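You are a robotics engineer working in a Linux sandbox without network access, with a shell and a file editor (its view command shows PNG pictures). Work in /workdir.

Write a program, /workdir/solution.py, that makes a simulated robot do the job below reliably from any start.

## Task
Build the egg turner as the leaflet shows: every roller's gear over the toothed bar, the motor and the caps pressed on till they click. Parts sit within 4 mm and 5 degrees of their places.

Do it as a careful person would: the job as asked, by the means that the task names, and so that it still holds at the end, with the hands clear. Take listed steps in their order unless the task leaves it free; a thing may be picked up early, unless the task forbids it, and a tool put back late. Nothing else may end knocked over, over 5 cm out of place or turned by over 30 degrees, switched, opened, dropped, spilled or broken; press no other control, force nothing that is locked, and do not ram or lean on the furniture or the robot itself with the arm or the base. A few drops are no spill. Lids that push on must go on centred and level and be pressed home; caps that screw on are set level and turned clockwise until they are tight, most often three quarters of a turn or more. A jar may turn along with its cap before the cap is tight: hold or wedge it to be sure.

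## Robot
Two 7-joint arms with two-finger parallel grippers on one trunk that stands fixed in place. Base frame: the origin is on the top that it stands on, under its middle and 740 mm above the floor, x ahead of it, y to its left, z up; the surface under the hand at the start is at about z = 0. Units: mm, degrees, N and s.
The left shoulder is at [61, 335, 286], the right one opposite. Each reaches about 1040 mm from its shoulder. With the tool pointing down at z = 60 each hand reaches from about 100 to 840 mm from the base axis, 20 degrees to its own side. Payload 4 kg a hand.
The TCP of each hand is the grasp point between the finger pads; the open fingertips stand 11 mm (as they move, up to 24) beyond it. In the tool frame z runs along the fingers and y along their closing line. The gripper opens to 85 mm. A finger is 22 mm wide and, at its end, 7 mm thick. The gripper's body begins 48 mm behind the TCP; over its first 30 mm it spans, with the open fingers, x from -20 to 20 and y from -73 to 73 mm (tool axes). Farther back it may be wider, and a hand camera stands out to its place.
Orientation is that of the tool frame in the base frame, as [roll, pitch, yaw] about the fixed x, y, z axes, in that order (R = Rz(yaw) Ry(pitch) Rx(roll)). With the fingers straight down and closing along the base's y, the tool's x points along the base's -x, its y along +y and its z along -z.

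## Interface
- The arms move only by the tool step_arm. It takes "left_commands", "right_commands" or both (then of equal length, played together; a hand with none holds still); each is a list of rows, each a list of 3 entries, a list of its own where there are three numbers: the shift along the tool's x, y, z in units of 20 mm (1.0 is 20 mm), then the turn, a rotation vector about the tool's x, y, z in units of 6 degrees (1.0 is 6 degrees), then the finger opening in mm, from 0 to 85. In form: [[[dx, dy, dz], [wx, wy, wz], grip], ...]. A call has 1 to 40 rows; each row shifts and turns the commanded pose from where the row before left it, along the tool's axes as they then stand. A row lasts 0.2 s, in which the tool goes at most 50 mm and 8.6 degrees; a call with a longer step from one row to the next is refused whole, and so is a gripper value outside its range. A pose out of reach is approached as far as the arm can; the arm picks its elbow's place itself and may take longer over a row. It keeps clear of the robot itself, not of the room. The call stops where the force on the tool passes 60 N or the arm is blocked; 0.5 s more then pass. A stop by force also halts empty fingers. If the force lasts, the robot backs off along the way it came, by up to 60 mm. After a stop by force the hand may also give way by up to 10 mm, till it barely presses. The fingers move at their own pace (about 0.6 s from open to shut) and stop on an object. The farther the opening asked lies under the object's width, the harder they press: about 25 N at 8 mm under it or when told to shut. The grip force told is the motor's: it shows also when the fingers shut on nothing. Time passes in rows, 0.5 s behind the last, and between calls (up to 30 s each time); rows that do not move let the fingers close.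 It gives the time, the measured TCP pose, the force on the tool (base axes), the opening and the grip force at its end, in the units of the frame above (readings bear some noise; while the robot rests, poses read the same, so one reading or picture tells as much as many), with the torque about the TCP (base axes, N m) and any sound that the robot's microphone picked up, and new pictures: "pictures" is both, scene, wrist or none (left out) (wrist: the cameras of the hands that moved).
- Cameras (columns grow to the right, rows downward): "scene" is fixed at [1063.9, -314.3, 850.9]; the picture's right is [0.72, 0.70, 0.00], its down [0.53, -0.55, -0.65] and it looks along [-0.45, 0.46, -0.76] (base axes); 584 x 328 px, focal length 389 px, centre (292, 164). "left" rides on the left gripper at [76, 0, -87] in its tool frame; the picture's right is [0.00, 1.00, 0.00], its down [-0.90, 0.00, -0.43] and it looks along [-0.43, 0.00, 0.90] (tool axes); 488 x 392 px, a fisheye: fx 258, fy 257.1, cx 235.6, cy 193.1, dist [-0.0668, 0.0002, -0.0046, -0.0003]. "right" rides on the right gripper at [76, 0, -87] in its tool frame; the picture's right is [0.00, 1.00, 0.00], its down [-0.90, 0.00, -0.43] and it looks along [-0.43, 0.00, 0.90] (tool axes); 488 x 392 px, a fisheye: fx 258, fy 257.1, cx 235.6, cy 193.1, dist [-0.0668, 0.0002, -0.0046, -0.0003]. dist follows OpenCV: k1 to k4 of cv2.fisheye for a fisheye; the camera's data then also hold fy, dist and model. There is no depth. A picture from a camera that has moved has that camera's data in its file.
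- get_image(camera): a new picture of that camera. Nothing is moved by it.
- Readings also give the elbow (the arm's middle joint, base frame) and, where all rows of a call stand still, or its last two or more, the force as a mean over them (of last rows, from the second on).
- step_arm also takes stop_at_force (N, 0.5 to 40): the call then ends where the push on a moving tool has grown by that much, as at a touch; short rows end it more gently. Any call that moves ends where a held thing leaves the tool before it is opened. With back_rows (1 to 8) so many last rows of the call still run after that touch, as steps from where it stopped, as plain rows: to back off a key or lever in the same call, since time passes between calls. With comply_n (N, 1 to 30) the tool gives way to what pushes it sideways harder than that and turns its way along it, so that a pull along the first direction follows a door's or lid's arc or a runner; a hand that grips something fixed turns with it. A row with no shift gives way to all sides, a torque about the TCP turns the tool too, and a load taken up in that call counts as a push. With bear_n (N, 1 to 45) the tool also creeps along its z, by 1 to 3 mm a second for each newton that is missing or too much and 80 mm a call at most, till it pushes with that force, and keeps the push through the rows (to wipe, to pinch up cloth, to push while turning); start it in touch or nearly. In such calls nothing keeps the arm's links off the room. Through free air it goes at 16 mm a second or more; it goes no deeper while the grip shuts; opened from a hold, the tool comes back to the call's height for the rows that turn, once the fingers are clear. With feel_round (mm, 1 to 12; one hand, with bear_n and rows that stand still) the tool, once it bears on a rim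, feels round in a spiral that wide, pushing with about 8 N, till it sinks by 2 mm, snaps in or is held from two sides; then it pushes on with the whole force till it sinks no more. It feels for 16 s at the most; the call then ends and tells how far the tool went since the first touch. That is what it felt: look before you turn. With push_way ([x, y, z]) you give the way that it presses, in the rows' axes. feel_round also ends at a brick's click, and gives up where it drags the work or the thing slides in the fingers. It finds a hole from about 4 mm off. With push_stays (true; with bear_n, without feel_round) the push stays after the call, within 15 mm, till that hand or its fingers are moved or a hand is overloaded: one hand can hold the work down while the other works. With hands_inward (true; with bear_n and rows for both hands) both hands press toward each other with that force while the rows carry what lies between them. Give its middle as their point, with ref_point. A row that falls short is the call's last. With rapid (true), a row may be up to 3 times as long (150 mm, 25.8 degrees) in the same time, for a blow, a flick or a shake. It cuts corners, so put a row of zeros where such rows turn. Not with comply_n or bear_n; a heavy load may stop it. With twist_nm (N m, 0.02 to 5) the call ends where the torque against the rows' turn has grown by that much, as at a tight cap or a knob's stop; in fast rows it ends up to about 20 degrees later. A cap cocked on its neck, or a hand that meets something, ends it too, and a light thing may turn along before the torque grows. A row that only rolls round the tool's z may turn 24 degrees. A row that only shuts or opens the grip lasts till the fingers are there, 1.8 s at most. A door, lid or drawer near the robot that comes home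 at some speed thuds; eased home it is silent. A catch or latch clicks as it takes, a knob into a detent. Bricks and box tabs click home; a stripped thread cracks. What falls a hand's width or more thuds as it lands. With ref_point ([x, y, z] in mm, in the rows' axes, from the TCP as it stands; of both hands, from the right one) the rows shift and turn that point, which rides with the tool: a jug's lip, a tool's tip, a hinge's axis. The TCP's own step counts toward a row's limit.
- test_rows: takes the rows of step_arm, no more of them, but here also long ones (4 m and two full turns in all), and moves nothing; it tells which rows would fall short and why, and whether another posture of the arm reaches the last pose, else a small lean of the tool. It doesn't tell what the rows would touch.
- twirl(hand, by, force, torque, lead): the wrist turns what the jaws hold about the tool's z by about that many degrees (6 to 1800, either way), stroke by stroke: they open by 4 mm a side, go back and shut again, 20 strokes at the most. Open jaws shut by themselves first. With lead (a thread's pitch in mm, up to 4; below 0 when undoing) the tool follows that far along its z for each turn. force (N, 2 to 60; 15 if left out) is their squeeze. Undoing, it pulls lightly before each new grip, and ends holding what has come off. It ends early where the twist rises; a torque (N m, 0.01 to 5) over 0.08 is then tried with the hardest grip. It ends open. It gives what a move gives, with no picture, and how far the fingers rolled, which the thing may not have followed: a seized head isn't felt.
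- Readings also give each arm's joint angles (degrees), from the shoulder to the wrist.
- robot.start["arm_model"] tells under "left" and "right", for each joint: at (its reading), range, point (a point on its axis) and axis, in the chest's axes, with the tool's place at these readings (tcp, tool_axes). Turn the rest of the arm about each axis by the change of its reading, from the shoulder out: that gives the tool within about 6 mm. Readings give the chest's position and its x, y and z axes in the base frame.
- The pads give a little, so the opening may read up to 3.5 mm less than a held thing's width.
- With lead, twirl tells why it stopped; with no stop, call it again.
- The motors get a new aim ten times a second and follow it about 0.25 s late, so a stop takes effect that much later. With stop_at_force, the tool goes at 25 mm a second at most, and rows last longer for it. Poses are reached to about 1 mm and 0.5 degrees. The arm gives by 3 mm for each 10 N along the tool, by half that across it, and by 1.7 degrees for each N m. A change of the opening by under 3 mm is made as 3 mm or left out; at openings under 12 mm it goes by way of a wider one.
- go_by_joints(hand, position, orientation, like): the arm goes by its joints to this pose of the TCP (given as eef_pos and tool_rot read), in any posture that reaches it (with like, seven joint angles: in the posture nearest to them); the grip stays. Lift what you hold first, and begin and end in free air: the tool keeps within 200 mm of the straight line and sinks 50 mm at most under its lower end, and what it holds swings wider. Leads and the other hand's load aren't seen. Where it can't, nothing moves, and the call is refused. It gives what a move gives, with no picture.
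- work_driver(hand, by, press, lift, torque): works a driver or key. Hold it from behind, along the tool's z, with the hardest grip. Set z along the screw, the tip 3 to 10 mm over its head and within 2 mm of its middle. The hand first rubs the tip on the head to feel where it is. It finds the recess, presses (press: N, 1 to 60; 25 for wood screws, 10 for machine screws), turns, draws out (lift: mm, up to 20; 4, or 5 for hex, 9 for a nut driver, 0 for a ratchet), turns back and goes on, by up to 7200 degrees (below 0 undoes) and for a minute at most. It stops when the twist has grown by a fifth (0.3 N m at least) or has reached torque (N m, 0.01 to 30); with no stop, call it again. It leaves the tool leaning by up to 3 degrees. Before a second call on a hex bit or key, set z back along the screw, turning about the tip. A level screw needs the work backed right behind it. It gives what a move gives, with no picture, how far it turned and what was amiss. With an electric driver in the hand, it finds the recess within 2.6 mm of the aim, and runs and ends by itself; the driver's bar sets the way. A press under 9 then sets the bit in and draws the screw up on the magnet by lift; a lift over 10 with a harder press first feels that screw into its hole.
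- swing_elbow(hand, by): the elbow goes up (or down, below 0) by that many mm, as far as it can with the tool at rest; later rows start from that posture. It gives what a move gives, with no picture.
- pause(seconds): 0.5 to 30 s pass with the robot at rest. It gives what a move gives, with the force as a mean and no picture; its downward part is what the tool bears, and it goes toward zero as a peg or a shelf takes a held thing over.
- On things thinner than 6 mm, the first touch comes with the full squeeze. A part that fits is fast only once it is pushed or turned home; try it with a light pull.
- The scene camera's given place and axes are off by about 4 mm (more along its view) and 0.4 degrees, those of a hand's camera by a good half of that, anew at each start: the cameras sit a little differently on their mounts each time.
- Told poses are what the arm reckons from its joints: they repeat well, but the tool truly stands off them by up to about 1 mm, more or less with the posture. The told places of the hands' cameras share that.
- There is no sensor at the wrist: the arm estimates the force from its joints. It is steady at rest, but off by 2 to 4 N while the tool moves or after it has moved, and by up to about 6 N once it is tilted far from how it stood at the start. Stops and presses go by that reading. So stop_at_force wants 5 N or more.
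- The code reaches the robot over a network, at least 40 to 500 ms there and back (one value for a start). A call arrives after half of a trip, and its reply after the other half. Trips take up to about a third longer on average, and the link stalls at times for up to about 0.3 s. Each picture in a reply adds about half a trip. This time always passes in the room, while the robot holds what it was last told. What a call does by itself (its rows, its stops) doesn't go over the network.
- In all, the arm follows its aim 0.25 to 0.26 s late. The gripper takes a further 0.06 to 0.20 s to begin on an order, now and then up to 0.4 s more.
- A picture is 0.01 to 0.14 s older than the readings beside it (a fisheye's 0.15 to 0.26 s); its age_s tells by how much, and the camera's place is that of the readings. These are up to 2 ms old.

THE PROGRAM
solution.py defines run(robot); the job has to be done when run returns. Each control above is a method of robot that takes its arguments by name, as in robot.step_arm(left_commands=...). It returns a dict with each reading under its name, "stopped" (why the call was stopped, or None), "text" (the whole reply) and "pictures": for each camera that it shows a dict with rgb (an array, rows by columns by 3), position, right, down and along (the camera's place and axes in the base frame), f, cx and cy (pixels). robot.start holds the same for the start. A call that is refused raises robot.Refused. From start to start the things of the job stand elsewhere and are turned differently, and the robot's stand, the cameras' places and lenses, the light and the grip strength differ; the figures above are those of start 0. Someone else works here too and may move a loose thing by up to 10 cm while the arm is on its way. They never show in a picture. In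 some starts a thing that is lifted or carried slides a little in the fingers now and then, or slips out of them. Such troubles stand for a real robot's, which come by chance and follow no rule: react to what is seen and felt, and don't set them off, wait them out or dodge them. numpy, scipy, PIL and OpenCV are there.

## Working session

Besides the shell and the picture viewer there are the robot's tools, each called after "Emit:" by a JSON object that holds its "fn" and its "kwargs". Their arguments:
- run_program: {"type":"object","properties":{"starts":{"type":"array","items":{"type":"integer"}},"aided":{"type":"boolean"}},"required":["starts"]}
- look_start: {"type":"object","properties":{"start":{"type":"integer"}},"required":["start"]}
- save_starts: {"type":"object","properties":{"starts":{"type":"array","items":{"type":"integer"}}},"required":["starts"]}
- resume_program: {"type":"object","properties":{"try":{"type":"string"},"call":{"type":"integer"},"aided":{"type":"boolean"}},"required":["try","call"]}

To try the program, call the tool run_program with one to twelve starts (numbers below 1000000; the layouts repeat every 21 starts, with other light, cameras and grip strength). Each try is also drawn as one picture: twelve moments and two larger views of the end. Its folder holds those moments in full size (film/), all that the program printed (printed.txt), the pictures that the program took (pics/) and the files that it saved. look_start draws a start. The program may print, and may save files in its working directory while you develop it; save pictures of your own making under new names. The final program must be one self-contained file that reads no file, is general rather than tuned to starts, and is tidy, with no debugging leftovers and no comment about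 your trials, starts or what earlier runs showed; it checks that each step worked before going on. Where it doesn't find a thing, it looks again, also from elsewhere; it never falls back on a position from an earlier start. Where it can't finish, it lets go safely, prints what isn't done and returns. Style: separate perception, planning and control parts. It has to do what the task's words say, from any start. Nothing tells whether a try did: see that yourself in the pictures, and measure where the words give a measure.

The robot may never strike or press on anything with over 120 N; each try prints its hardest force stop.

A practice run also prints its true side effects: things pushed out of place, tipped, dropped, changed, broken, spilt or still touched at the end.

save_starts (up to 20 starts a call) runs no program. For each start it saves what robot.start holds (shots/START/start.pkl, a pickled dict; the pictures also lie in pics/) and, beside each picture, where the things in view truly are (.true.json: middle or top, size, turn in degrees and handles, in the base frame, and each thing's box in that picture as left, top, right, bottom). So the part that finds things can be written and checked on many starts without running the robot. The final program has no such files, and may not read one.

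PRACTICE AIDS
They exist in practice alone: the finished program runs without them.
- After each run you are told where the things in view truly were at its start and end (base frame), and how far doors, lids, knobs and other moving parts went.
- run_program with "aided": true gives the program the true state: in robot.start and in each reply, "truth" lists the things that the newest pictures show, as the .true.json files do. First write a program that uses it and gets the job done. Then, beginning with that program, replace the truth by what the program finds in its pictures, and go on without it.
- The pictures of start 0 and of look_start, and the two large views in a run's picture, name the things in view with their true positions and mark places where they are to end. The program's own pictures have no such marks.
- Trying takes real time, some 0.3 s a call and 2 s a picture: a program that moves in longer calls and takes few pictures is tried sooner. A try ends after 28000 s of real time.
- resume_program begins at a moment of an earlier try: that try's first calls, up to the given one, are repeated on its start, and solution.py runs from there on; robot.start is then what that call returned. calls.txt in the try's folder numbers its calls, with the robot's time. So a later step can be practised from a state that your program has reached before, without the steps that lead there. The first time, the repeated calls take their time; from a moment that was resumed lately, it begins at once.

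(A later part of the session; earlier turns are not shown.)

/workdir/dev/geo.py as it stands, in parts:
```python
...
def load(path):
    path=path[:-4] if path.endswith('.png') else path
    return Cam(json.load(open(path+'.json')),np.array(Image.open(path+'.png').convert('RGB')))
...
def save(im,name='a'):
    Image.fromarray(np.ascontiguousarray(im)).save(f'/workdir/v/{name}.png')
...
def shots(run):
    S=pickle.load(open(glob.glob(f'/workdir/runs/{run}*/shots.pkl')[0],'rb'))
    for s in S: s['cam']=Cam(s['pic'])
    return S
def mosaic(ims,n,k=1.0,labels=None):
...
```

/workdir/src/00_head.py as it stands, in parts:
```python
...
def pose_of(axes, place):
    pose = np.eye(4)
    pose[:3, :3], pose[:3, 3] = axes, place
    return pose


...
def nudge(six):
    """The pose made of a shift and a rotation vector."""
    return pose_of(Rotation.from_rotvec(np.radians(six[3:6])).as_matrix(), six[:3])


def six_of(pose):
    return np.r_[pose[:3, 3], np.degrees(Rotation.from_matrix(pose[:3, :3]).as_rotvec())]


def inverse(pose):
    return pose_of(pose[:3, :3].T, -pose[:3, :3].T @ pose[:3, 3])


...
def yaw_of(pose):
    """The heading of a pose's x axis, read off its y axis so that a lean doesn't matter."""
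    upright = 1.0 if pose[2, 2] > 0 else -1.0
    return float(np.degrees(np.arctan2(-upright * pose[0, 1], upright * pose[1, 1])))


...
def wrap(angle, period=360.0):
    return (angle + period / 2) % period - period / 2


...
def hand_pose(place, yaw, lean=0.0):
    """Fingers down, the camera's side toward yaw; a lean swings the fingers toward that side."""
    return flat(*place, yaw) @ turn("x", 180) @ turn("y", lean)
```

View /workdir/v/a.png

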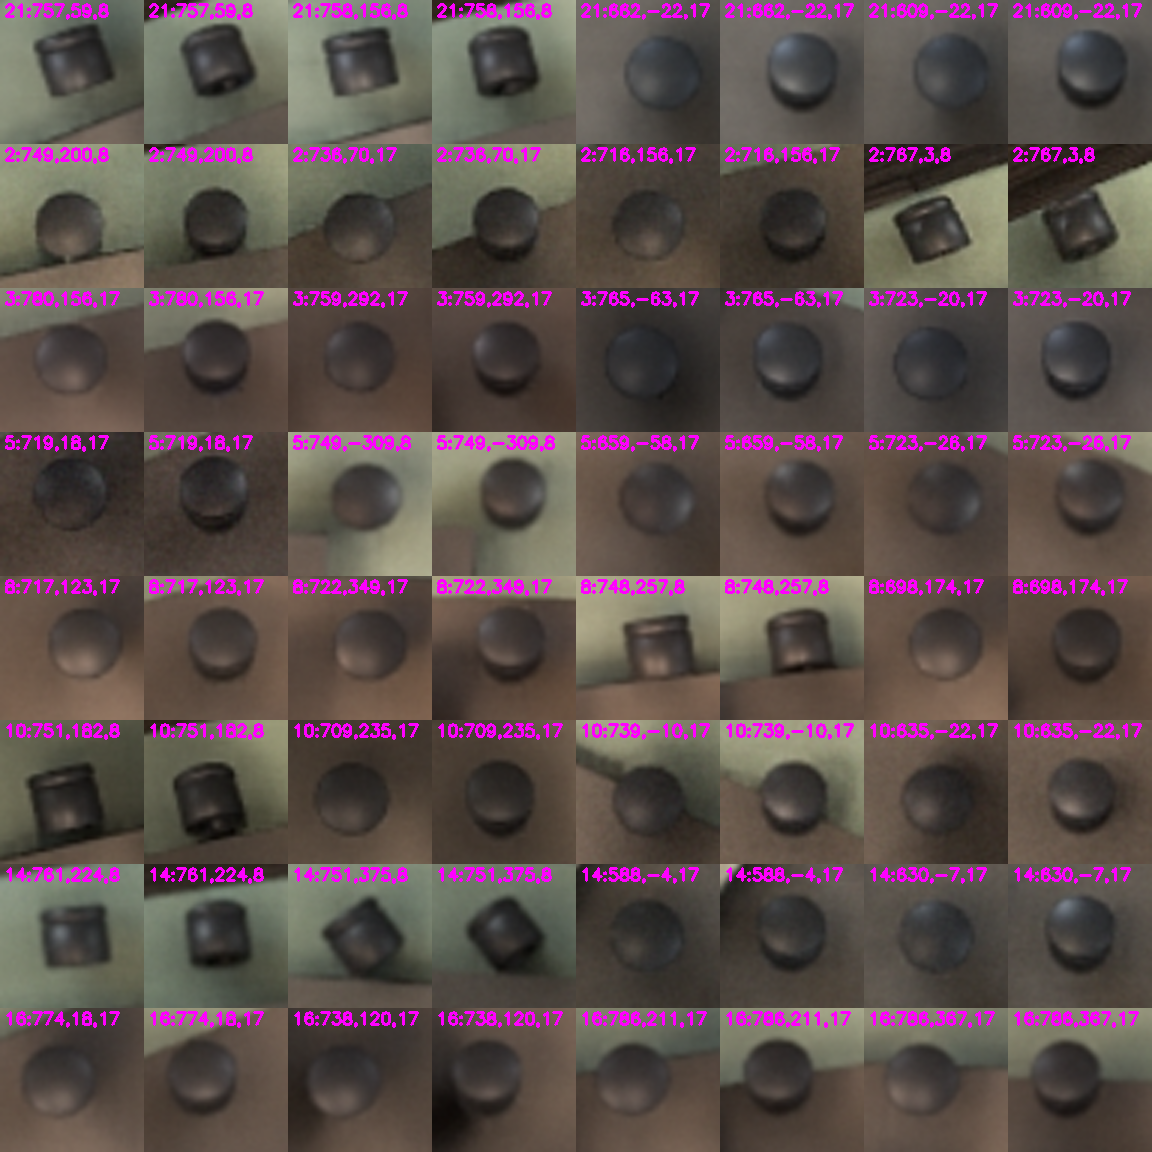

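```bash
cd /workdir/dev; cat m_parts.py | head -40; head -30 m3.py; python - <<'E'
import pickle,json
D=pickle.load(open('/workdir/runs/008_start21/shots.pkl','rb'))
seen=set()
for t in D['truth']:
    if t['name'] not in seen: seen.add(t['name']);print({k:v for k,v in t.items() if k!='box'})
print([k for k in D['start'].keys()]); print({k:v for k,v in D['shots'][0]['pic'].items() if k!='rgb'})
E
```

```text
from fitlib import *
import sys
S=shots('005');m=np.array([-.39,1.46,2.1,-.04,.2,-.07])
def ns(g):
    class A: pass
    a=A();a.__dict__.update(g);return a
def bar(g):
    a=ns(g);return [box(a.x0,a.x1,-a.w,a.w,0,a.h),box(a.x0,a.xt,-a.w,a.w,1,a.ht),box(a.p0,a.x1,-a.w,a.w,1,a.ph),lathe([(a.pr,10),(a.pr,a.pt-2),(a.pr-1.2,a.pt)],(a.px,0,0))]
def divider(g):
    a=ns(g);return [box(-a.L,a.L,-a.w,a.w,a.k,a.h),box(-a.l,a.l,-a.w,a.w,0,a.k+1)]
def roller(g):
    a=ns(g);return [lathe([(a.r,a.y0),(a.r,a.y1)],axis=0),lathe([(a.ar,a.a0),(a.ar,a.a1)],axis=0),lathe([(a.gr,a.y1),(a.gr,a.g1)],axis=0)]
def motor(g):
    a=ns(g);b=a.b
    return [box(-a.bl,a.bl,-a.bw,a.bw,0,a.bh),np.vstack([box(-a.l,a.l,-a.w+b,a.w-b,a.bh,a.h-b),box(-a.l+b,a.l-b,-a.w,a.w,a.bh,a.h-b),box(-a.l+b,a.l-b,-a.w+b,a.w-b,a.bh,a.h)]),lathe([(a.sr,10),(a.sr,a.st-2),(a.sr-1.2,a.st)],(a.sx,a.sy,0))]
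def strip(g):
    a=ns(g);return [box(-a.L,a.L,-a.w,a.w,0,a.h)]
def show(model,g,pose,views,mm=m):
    sol=[Solid(v) for v in model(g)];out=[]
    for i,P in views:
        cam=corrected(S[i],mm,'tool');u=cam.proj(np.array(P)@rz(pose[3]).T+pose[:3]).astype(int);x=int(np.clip(u[0]-70,0,340));y=int(np.clip(u[1]-45,0,300))
        out.append(draw(cam,samples(sol,cam,rz(pose[3]),pose[:3]),4,(x,x+140,y,y+90)))
    return out
ims=[]
kw=dict(mode='tool',freemount=False,per=True,rngs=(5,3,2,1.5),verbose=False)
def fit(name,ids,model,g,free,pose,views,mm=m,**k):
    g,p,mo,ex=bundle([S[i] for i in ids],model,g,free,pose,mm,**{**kw,**k});print(name,p,{f:round(float(g[f]),2) for f in free},mo);ims.extend(show(model,g,p,views,mo));return g,p
fit('bar',[8,13,14,15,21,22,27,28,29,30,33,34,35,38],bar,dict(x0=-138.5,x1=138.5,w=5.5,h=6,ht=8,xt=90,p0=113,ph=30,pr=3,pt=43,px=129),['x0','w','h','ht','p0','ph','pr','pt','px'],[581,380,19,180],[(29,(120,0,30)),(30,(-125,0,0))])
fit('div',[31,32,33,36,37],divider,dict(L=130,l=120,w=2,k=9,h=29),['L','l','w','k','h'],[580,532,9,180],[(37,(-120,0,15))],freepose=(0,1,3))
g,p=fit('keeper',[29,30,31,32,33,34,35],strip,dict(L=130,w=8,h=8),['L','w','h'],[580,430,19,180],[(30,(-120,0,8))])
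fit('arm',[13,14,21,27,28,38,39],strip,dict(L=43,w=9,h=9),['L','w','h'],[690,300,17,180],[(38,(0,0,8))])
fit('motor',[12,18,19,40,41,42,26,25],motor,dict(bl=26,bw=21,bh=12,l=26,w=21,h=30,b=2,sr=3,st=43,sx=0,sy=0),['bl','bw','bh','l','w','h','sr','st','sx','sy'],[688,74,9,-29],[(40,(0,0,20)),(41,(0,0,20))],freepose=(0,1,3),rngs=(8,5,3,2,1.5))
fit('roller',[0,1,2,3,4,5,6],roller,dict(r=12,y0=-71,y1=60,g1=72,gr=12.5,ar=3,a0=-88,a1=88),['r','y0','y1','g1','gr','ar','a1'],[502,-135,26,-90],[(0,(-70,0,0)),(5,(70,0,0))],mm=np.zeros(6),freemount=True)
save(mosaic(ims,3))
for i,z in ((30,27),(38,26)):
    c=corrected(S[i],m,'tool');im=c.rgb.astype(float)
    for P in ([[697,430,27]] if i==30 else [[655,300,26],[725,300,26]]):
        t=top(c,P[0]-7,P[0]+7,P[1]-7,P[1]+7,z,10).astype(float).sum(2);k=t<(t.min()+np.percentile(t,80))/2
        ii,jj=np.nonzero(k);print('hole',P,ii.mean()/10-7,jj.mean()/10-7,'dia',2*np.sqrt(k.sum()/np.pi)/10)
exec(open('m_parts.py').read().split("fit('bar'")[0])
kw['rngs']=(2,2,1.5)
fit('motor',[12,18,19,40,41,42],motor,dict(bl=23,bw=19,bh=14,l=23,w=19,h=29,b=2,sr=3,st=43,sx=0,sy=0),['bl','bw','bh','l','w','h','sr','st','b'],[683.2,74.8,9.3,-24],[(40,(0,0,20)),(41,(0,0,20))],freepose=(0,1,3))
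def fing(g):
    a=ns(g);return [box(-a.x,a.x,s*a.w,s*(a.w+a.t),a.z-36,a.z) for s in(1,-1)]
for i,w in ((9,85.2),(16,85.2),(43,60.5),(45,20.5)):
    s=S[i];cam=corrected(s,m,'tool')
    tip=11+57.15*(np.cos(np.arcsin((w/2-5)/57.15))-np.cos(np.arcsin(37.6/57.15)))
    sol=[Solid(v) for v in fing(dict(x=11,w=w/2,t=7,z=tip))]
    sm=samples(sol,cam,s['R'],s['p'],mask=np.ones((392,488),bool));u=cam.proj(s['p']+s['R']@[0,w/2,tip-12]).astype(int)
    ims.append(draw(cam,sm,4,(u[0]-70,u[0]+70,u[1]-45,u[1]+45)))
save(mosaic(ims,3))
{'name': 'toothed bar', 'centre': [581.0, 380.0, 41.0], 'size': [277.0, 11.0, 43.0], 'yaw': 180.0, 'tilt': 0, 'foot_top_z': [19.0, 62.0]}
{'name': 'egg roller', 'centre': [710.0, -135.0, 26.0], 'size': [25.0, 176.0, 25.0], 'yaw': 180.0, 'tilt': 11, 'foot_top_z': [11.0, 41.0]}
{'name': 'keeper strip', 'centre': [580.0, 430.0, 23.0], 'size': [260.0, 16.0, 8.0], 'yaw': 180.0, 'tilt': 0, 'foot_top_z': [19.0, 27.0]}
{'name': 'lane divider', 'centre': [580.0, 532.0, 24.0], 'size': [260.0, 4.0, 29.0], 'yaw': 180.0, 'tilt': 0, 'foot_top_z': [9.0, 38.0]}
{'name': 'drive arm', 'centre': [690.0, 300.0, 22.0], 'size': [18.0, 86.0, 9.0], 'yaw': 90.0, 'tilt': 0, 'foot_top_z': [17.0, 26.0]}
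{'name': 'push cap', 'centre': [662.0, -22.0, 17.0], 'size': [17.0, 17.0, 15.0], 'yaw': -104.0, 'tilt': 0, 'foot_top_z': [9.0, 24.0]}
['stopped', 'text', 'time', 'left_eef_pos', 'left_tool_rot', 'left_force', 'left_wrist_torque', 'left_grip_width', 'left_grasp_force', 'left_joint angles', 'left_elbow', 'right_eef_pos', 'right_tool_rot', 'right_force', 'right_wrist_torque', 'right_grip_width', 'right_grasp_force', 'right_joint angles', 'right_elbow', 'chest position', 'chest axes', 'truth', 'pictures', 'arm_model']
{'position': array([ 641.7, -169.3,  353.1]), 'right': array([ 0.0034, -1.    , -0.0021]), 'down': array([-0.9831, -0.0037,  0.1832]), 'along': array([-0.1833,  0.0014, -0.9831]), 'f': 258.0, 'cx': 235.6, 'cy': 193.1, 'fy': 257.1, 'dist': array([-0.0668,  0.0002, -0.0046, -0.0003]), 'model': 'fisheye', 'age_s': 0.235}
```

```bash
cd /workdir/dev; cat > t.py <<'E'
from geo import *
S=shots('005')
idx=[2,5,30,33,36,39,41,44]
save(mosaic([S[i]['cam'].rgb for i in idx],4,0.95,[f"{i} w{S[i]['w']:.0f}" for i in idx]))
E
python t.py
```

```text
(no output)
```

View /workdir/v/a.png

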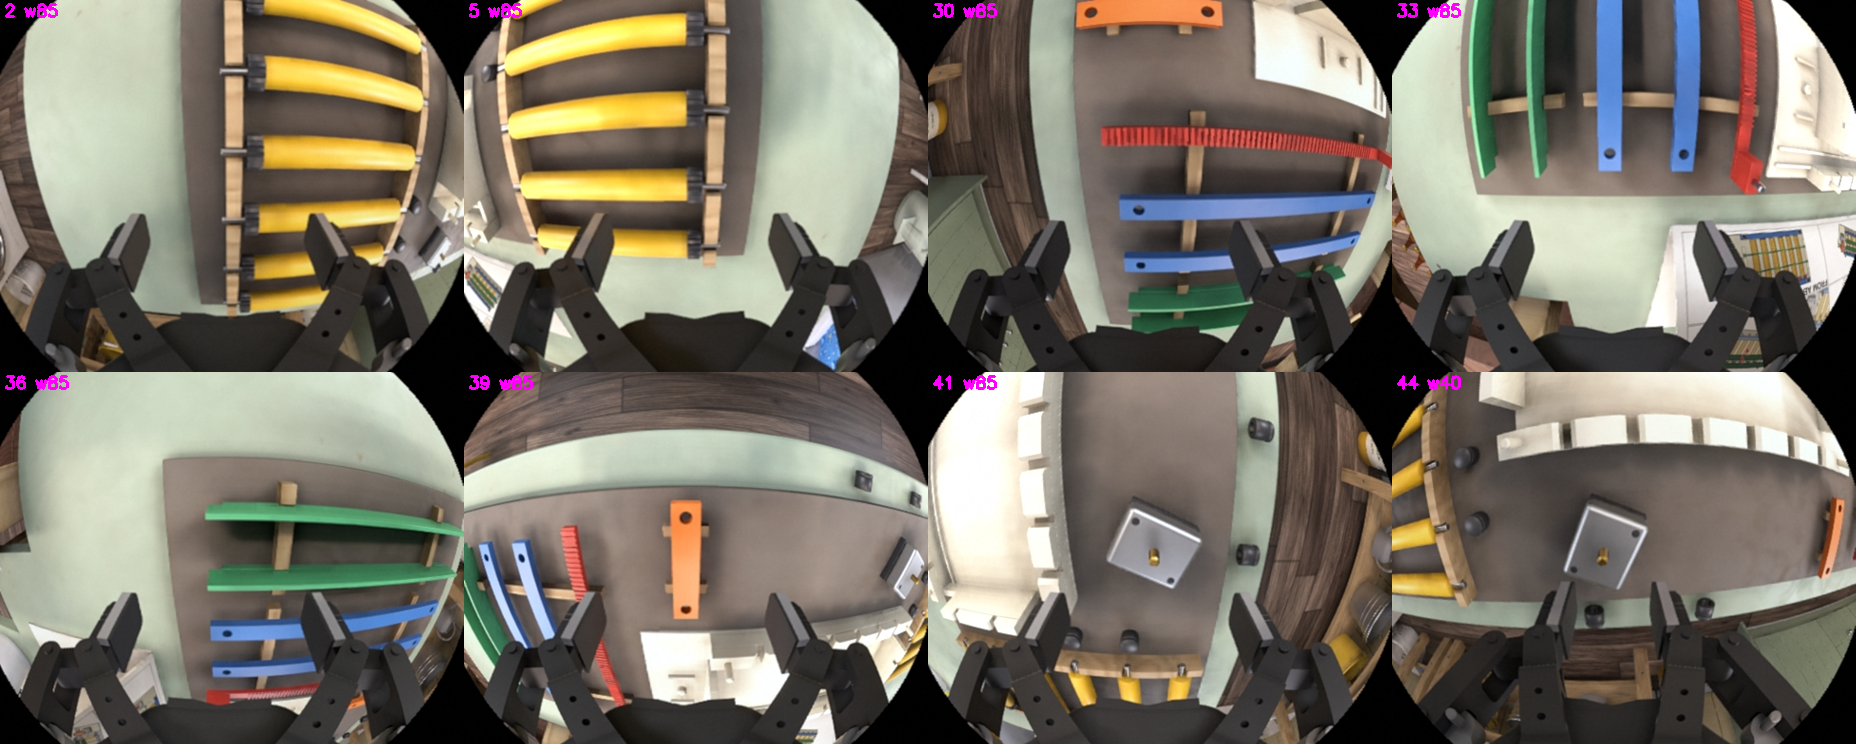

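```bash
cd /workdir; cat > dev/c2.py <<'E'
import pickle
SH={'left':np.array([61,335,286.]),'right':np.array([61,-335,286.])}
exec_src=None
class Arm:
    def __init__(s,robot,side):
        s.robot=robot;s.side=side;s.take(robot.start);s.aim=s.pose.copy();s.grip=85.0
    def take(s,r):
        k=s.side+'_';s.r=r
        s.pose=pose_of(Rotation.from_euler('xyz',r[k+'tool_rot'],degrees=True).as_matrix(),r[k+'eef_pos']);s.width=r[k+'grip_width']
    def joints(s,T):
        az=np.degrees(np.arctan2(*(T[:3,3]-SH[s.side])[1::-1]));k=-1 if s.side=='left' else 1
        try:
            r=s.robot.go_by_joints(hand=s.side,position=T[:3,3].tolist(),orientation=Rotation.from_matrix(T[:3,:3]).as_euler('xyz',degrees=True).tolist(),like=[k*az,25,0,90,0,65,k*wrap(yaw_of(T)-az)])
            s.take(r);s.aim=T;print('J',s.side,r['time'],r[s.side+'_joint angles'],r['stopped'],six_of(inverse(T)@s.pose))
        except s.robot.Refused as e: print('REF',e)
    def go(s,*way,grip=None,still=0,**kw):
        rows=[];s.grip=s.grip if grip is None else grip
        for T in way:
            d=six_of(inverse(s.aim)@T);n=max(1,int(np.ceil(max(np.linalg.norm(d[:3])/45,np.linalg.norm(d[3:])/8.4))));R=np.eye(3)
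            for i in range(n):
                rows.append([(R.T@d[:3]/n/20).tolist(),(d[3:]/n/6).tolist(),s.grip]);R=R@nudge(d/n)[:3,:3]
            s.aim=T
        rows+=[[[0,0,0],[0,0,0],s.grip]]*still
        while rows:
            r=s.robot.step_arm(**{s.side+'_commands':rows[:40]},**(kw if len(rows)<=40 else {}));s.take(r);rows=rows[40:]
        e=six_of(inverse(s.aim)@s.pose)
        if r['stopped'] or np.abs(e).max()>2: print('MISS',s.side,s.aim[:3,3],e,r['stopped'],r[s.side+'_joint angles']);s.aim=s.pose.copy()
        return r
def eye(c,yaw,lean):
    T=hand_pose([0,0,0],yaw,lean);T[:3,3]=np.array(c)-T[:3,:3]@[76,0,-87];return T
def run(robot):
    np.set_printoptions(precision=1,suppress=True)
    L,R=Arm(robot,'left'),Arm(robot,'right');shots=[];truth={}
    def look(A,*way,tag,**kw):
        r=A.go(*way,still=3,pictures='wrist',**kw);shots.append(dict(tag=tag,side=A.side,pose=A.pose,w=A.width,pic=r['pictures'][A.side],truth=r['truth'],q=r[A.side+'_joint angles']))
        for t in r['truth']: truth[(t['name'],tuple(t['centre']))]=t
    for t in robot.start['truth']: truth[(t['name'],tuple(t['centre']))]=t
    bar=[t for t in truth.values() if t['name']=='toothed bar'][0]['centre'];fx,fy=bar[0]-51,bar[1]-230
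    R.joints(hand_pose([480,-480,280],0));L.joints(hand_pose([480,480,280],0))
    for A,ys,k in ((R,(-200,40),-1),(L,(480,260),1)):
        for y in ys: look(A,eye([610,y,380],0,12),tag='over')
        c=np.array([fx,fy+15,130.])+([-10,-30,0] if k<0 else 0)
        for yaw,lean in ((-90,0),(0,0),(90,0)): look(A,hand_pose(c,yaw,lean),tag='cal')
        look(A,eye(c+[-100,0,130],0,35),tag='cal')
        look(A,eye(c+[30,0,200],0,0),tag='cal')
        if k<0: A.go(hand_pose([480,-480,280],0))
    pickle.dump(dict(shots=shots,start=robot.start,truth=list(truth.values())),open('shots.pkl','wb'))
    print(' '*2000)
E
cat src/00_head.py dev/c2.py > solution.py
```

```text
(no output)
```

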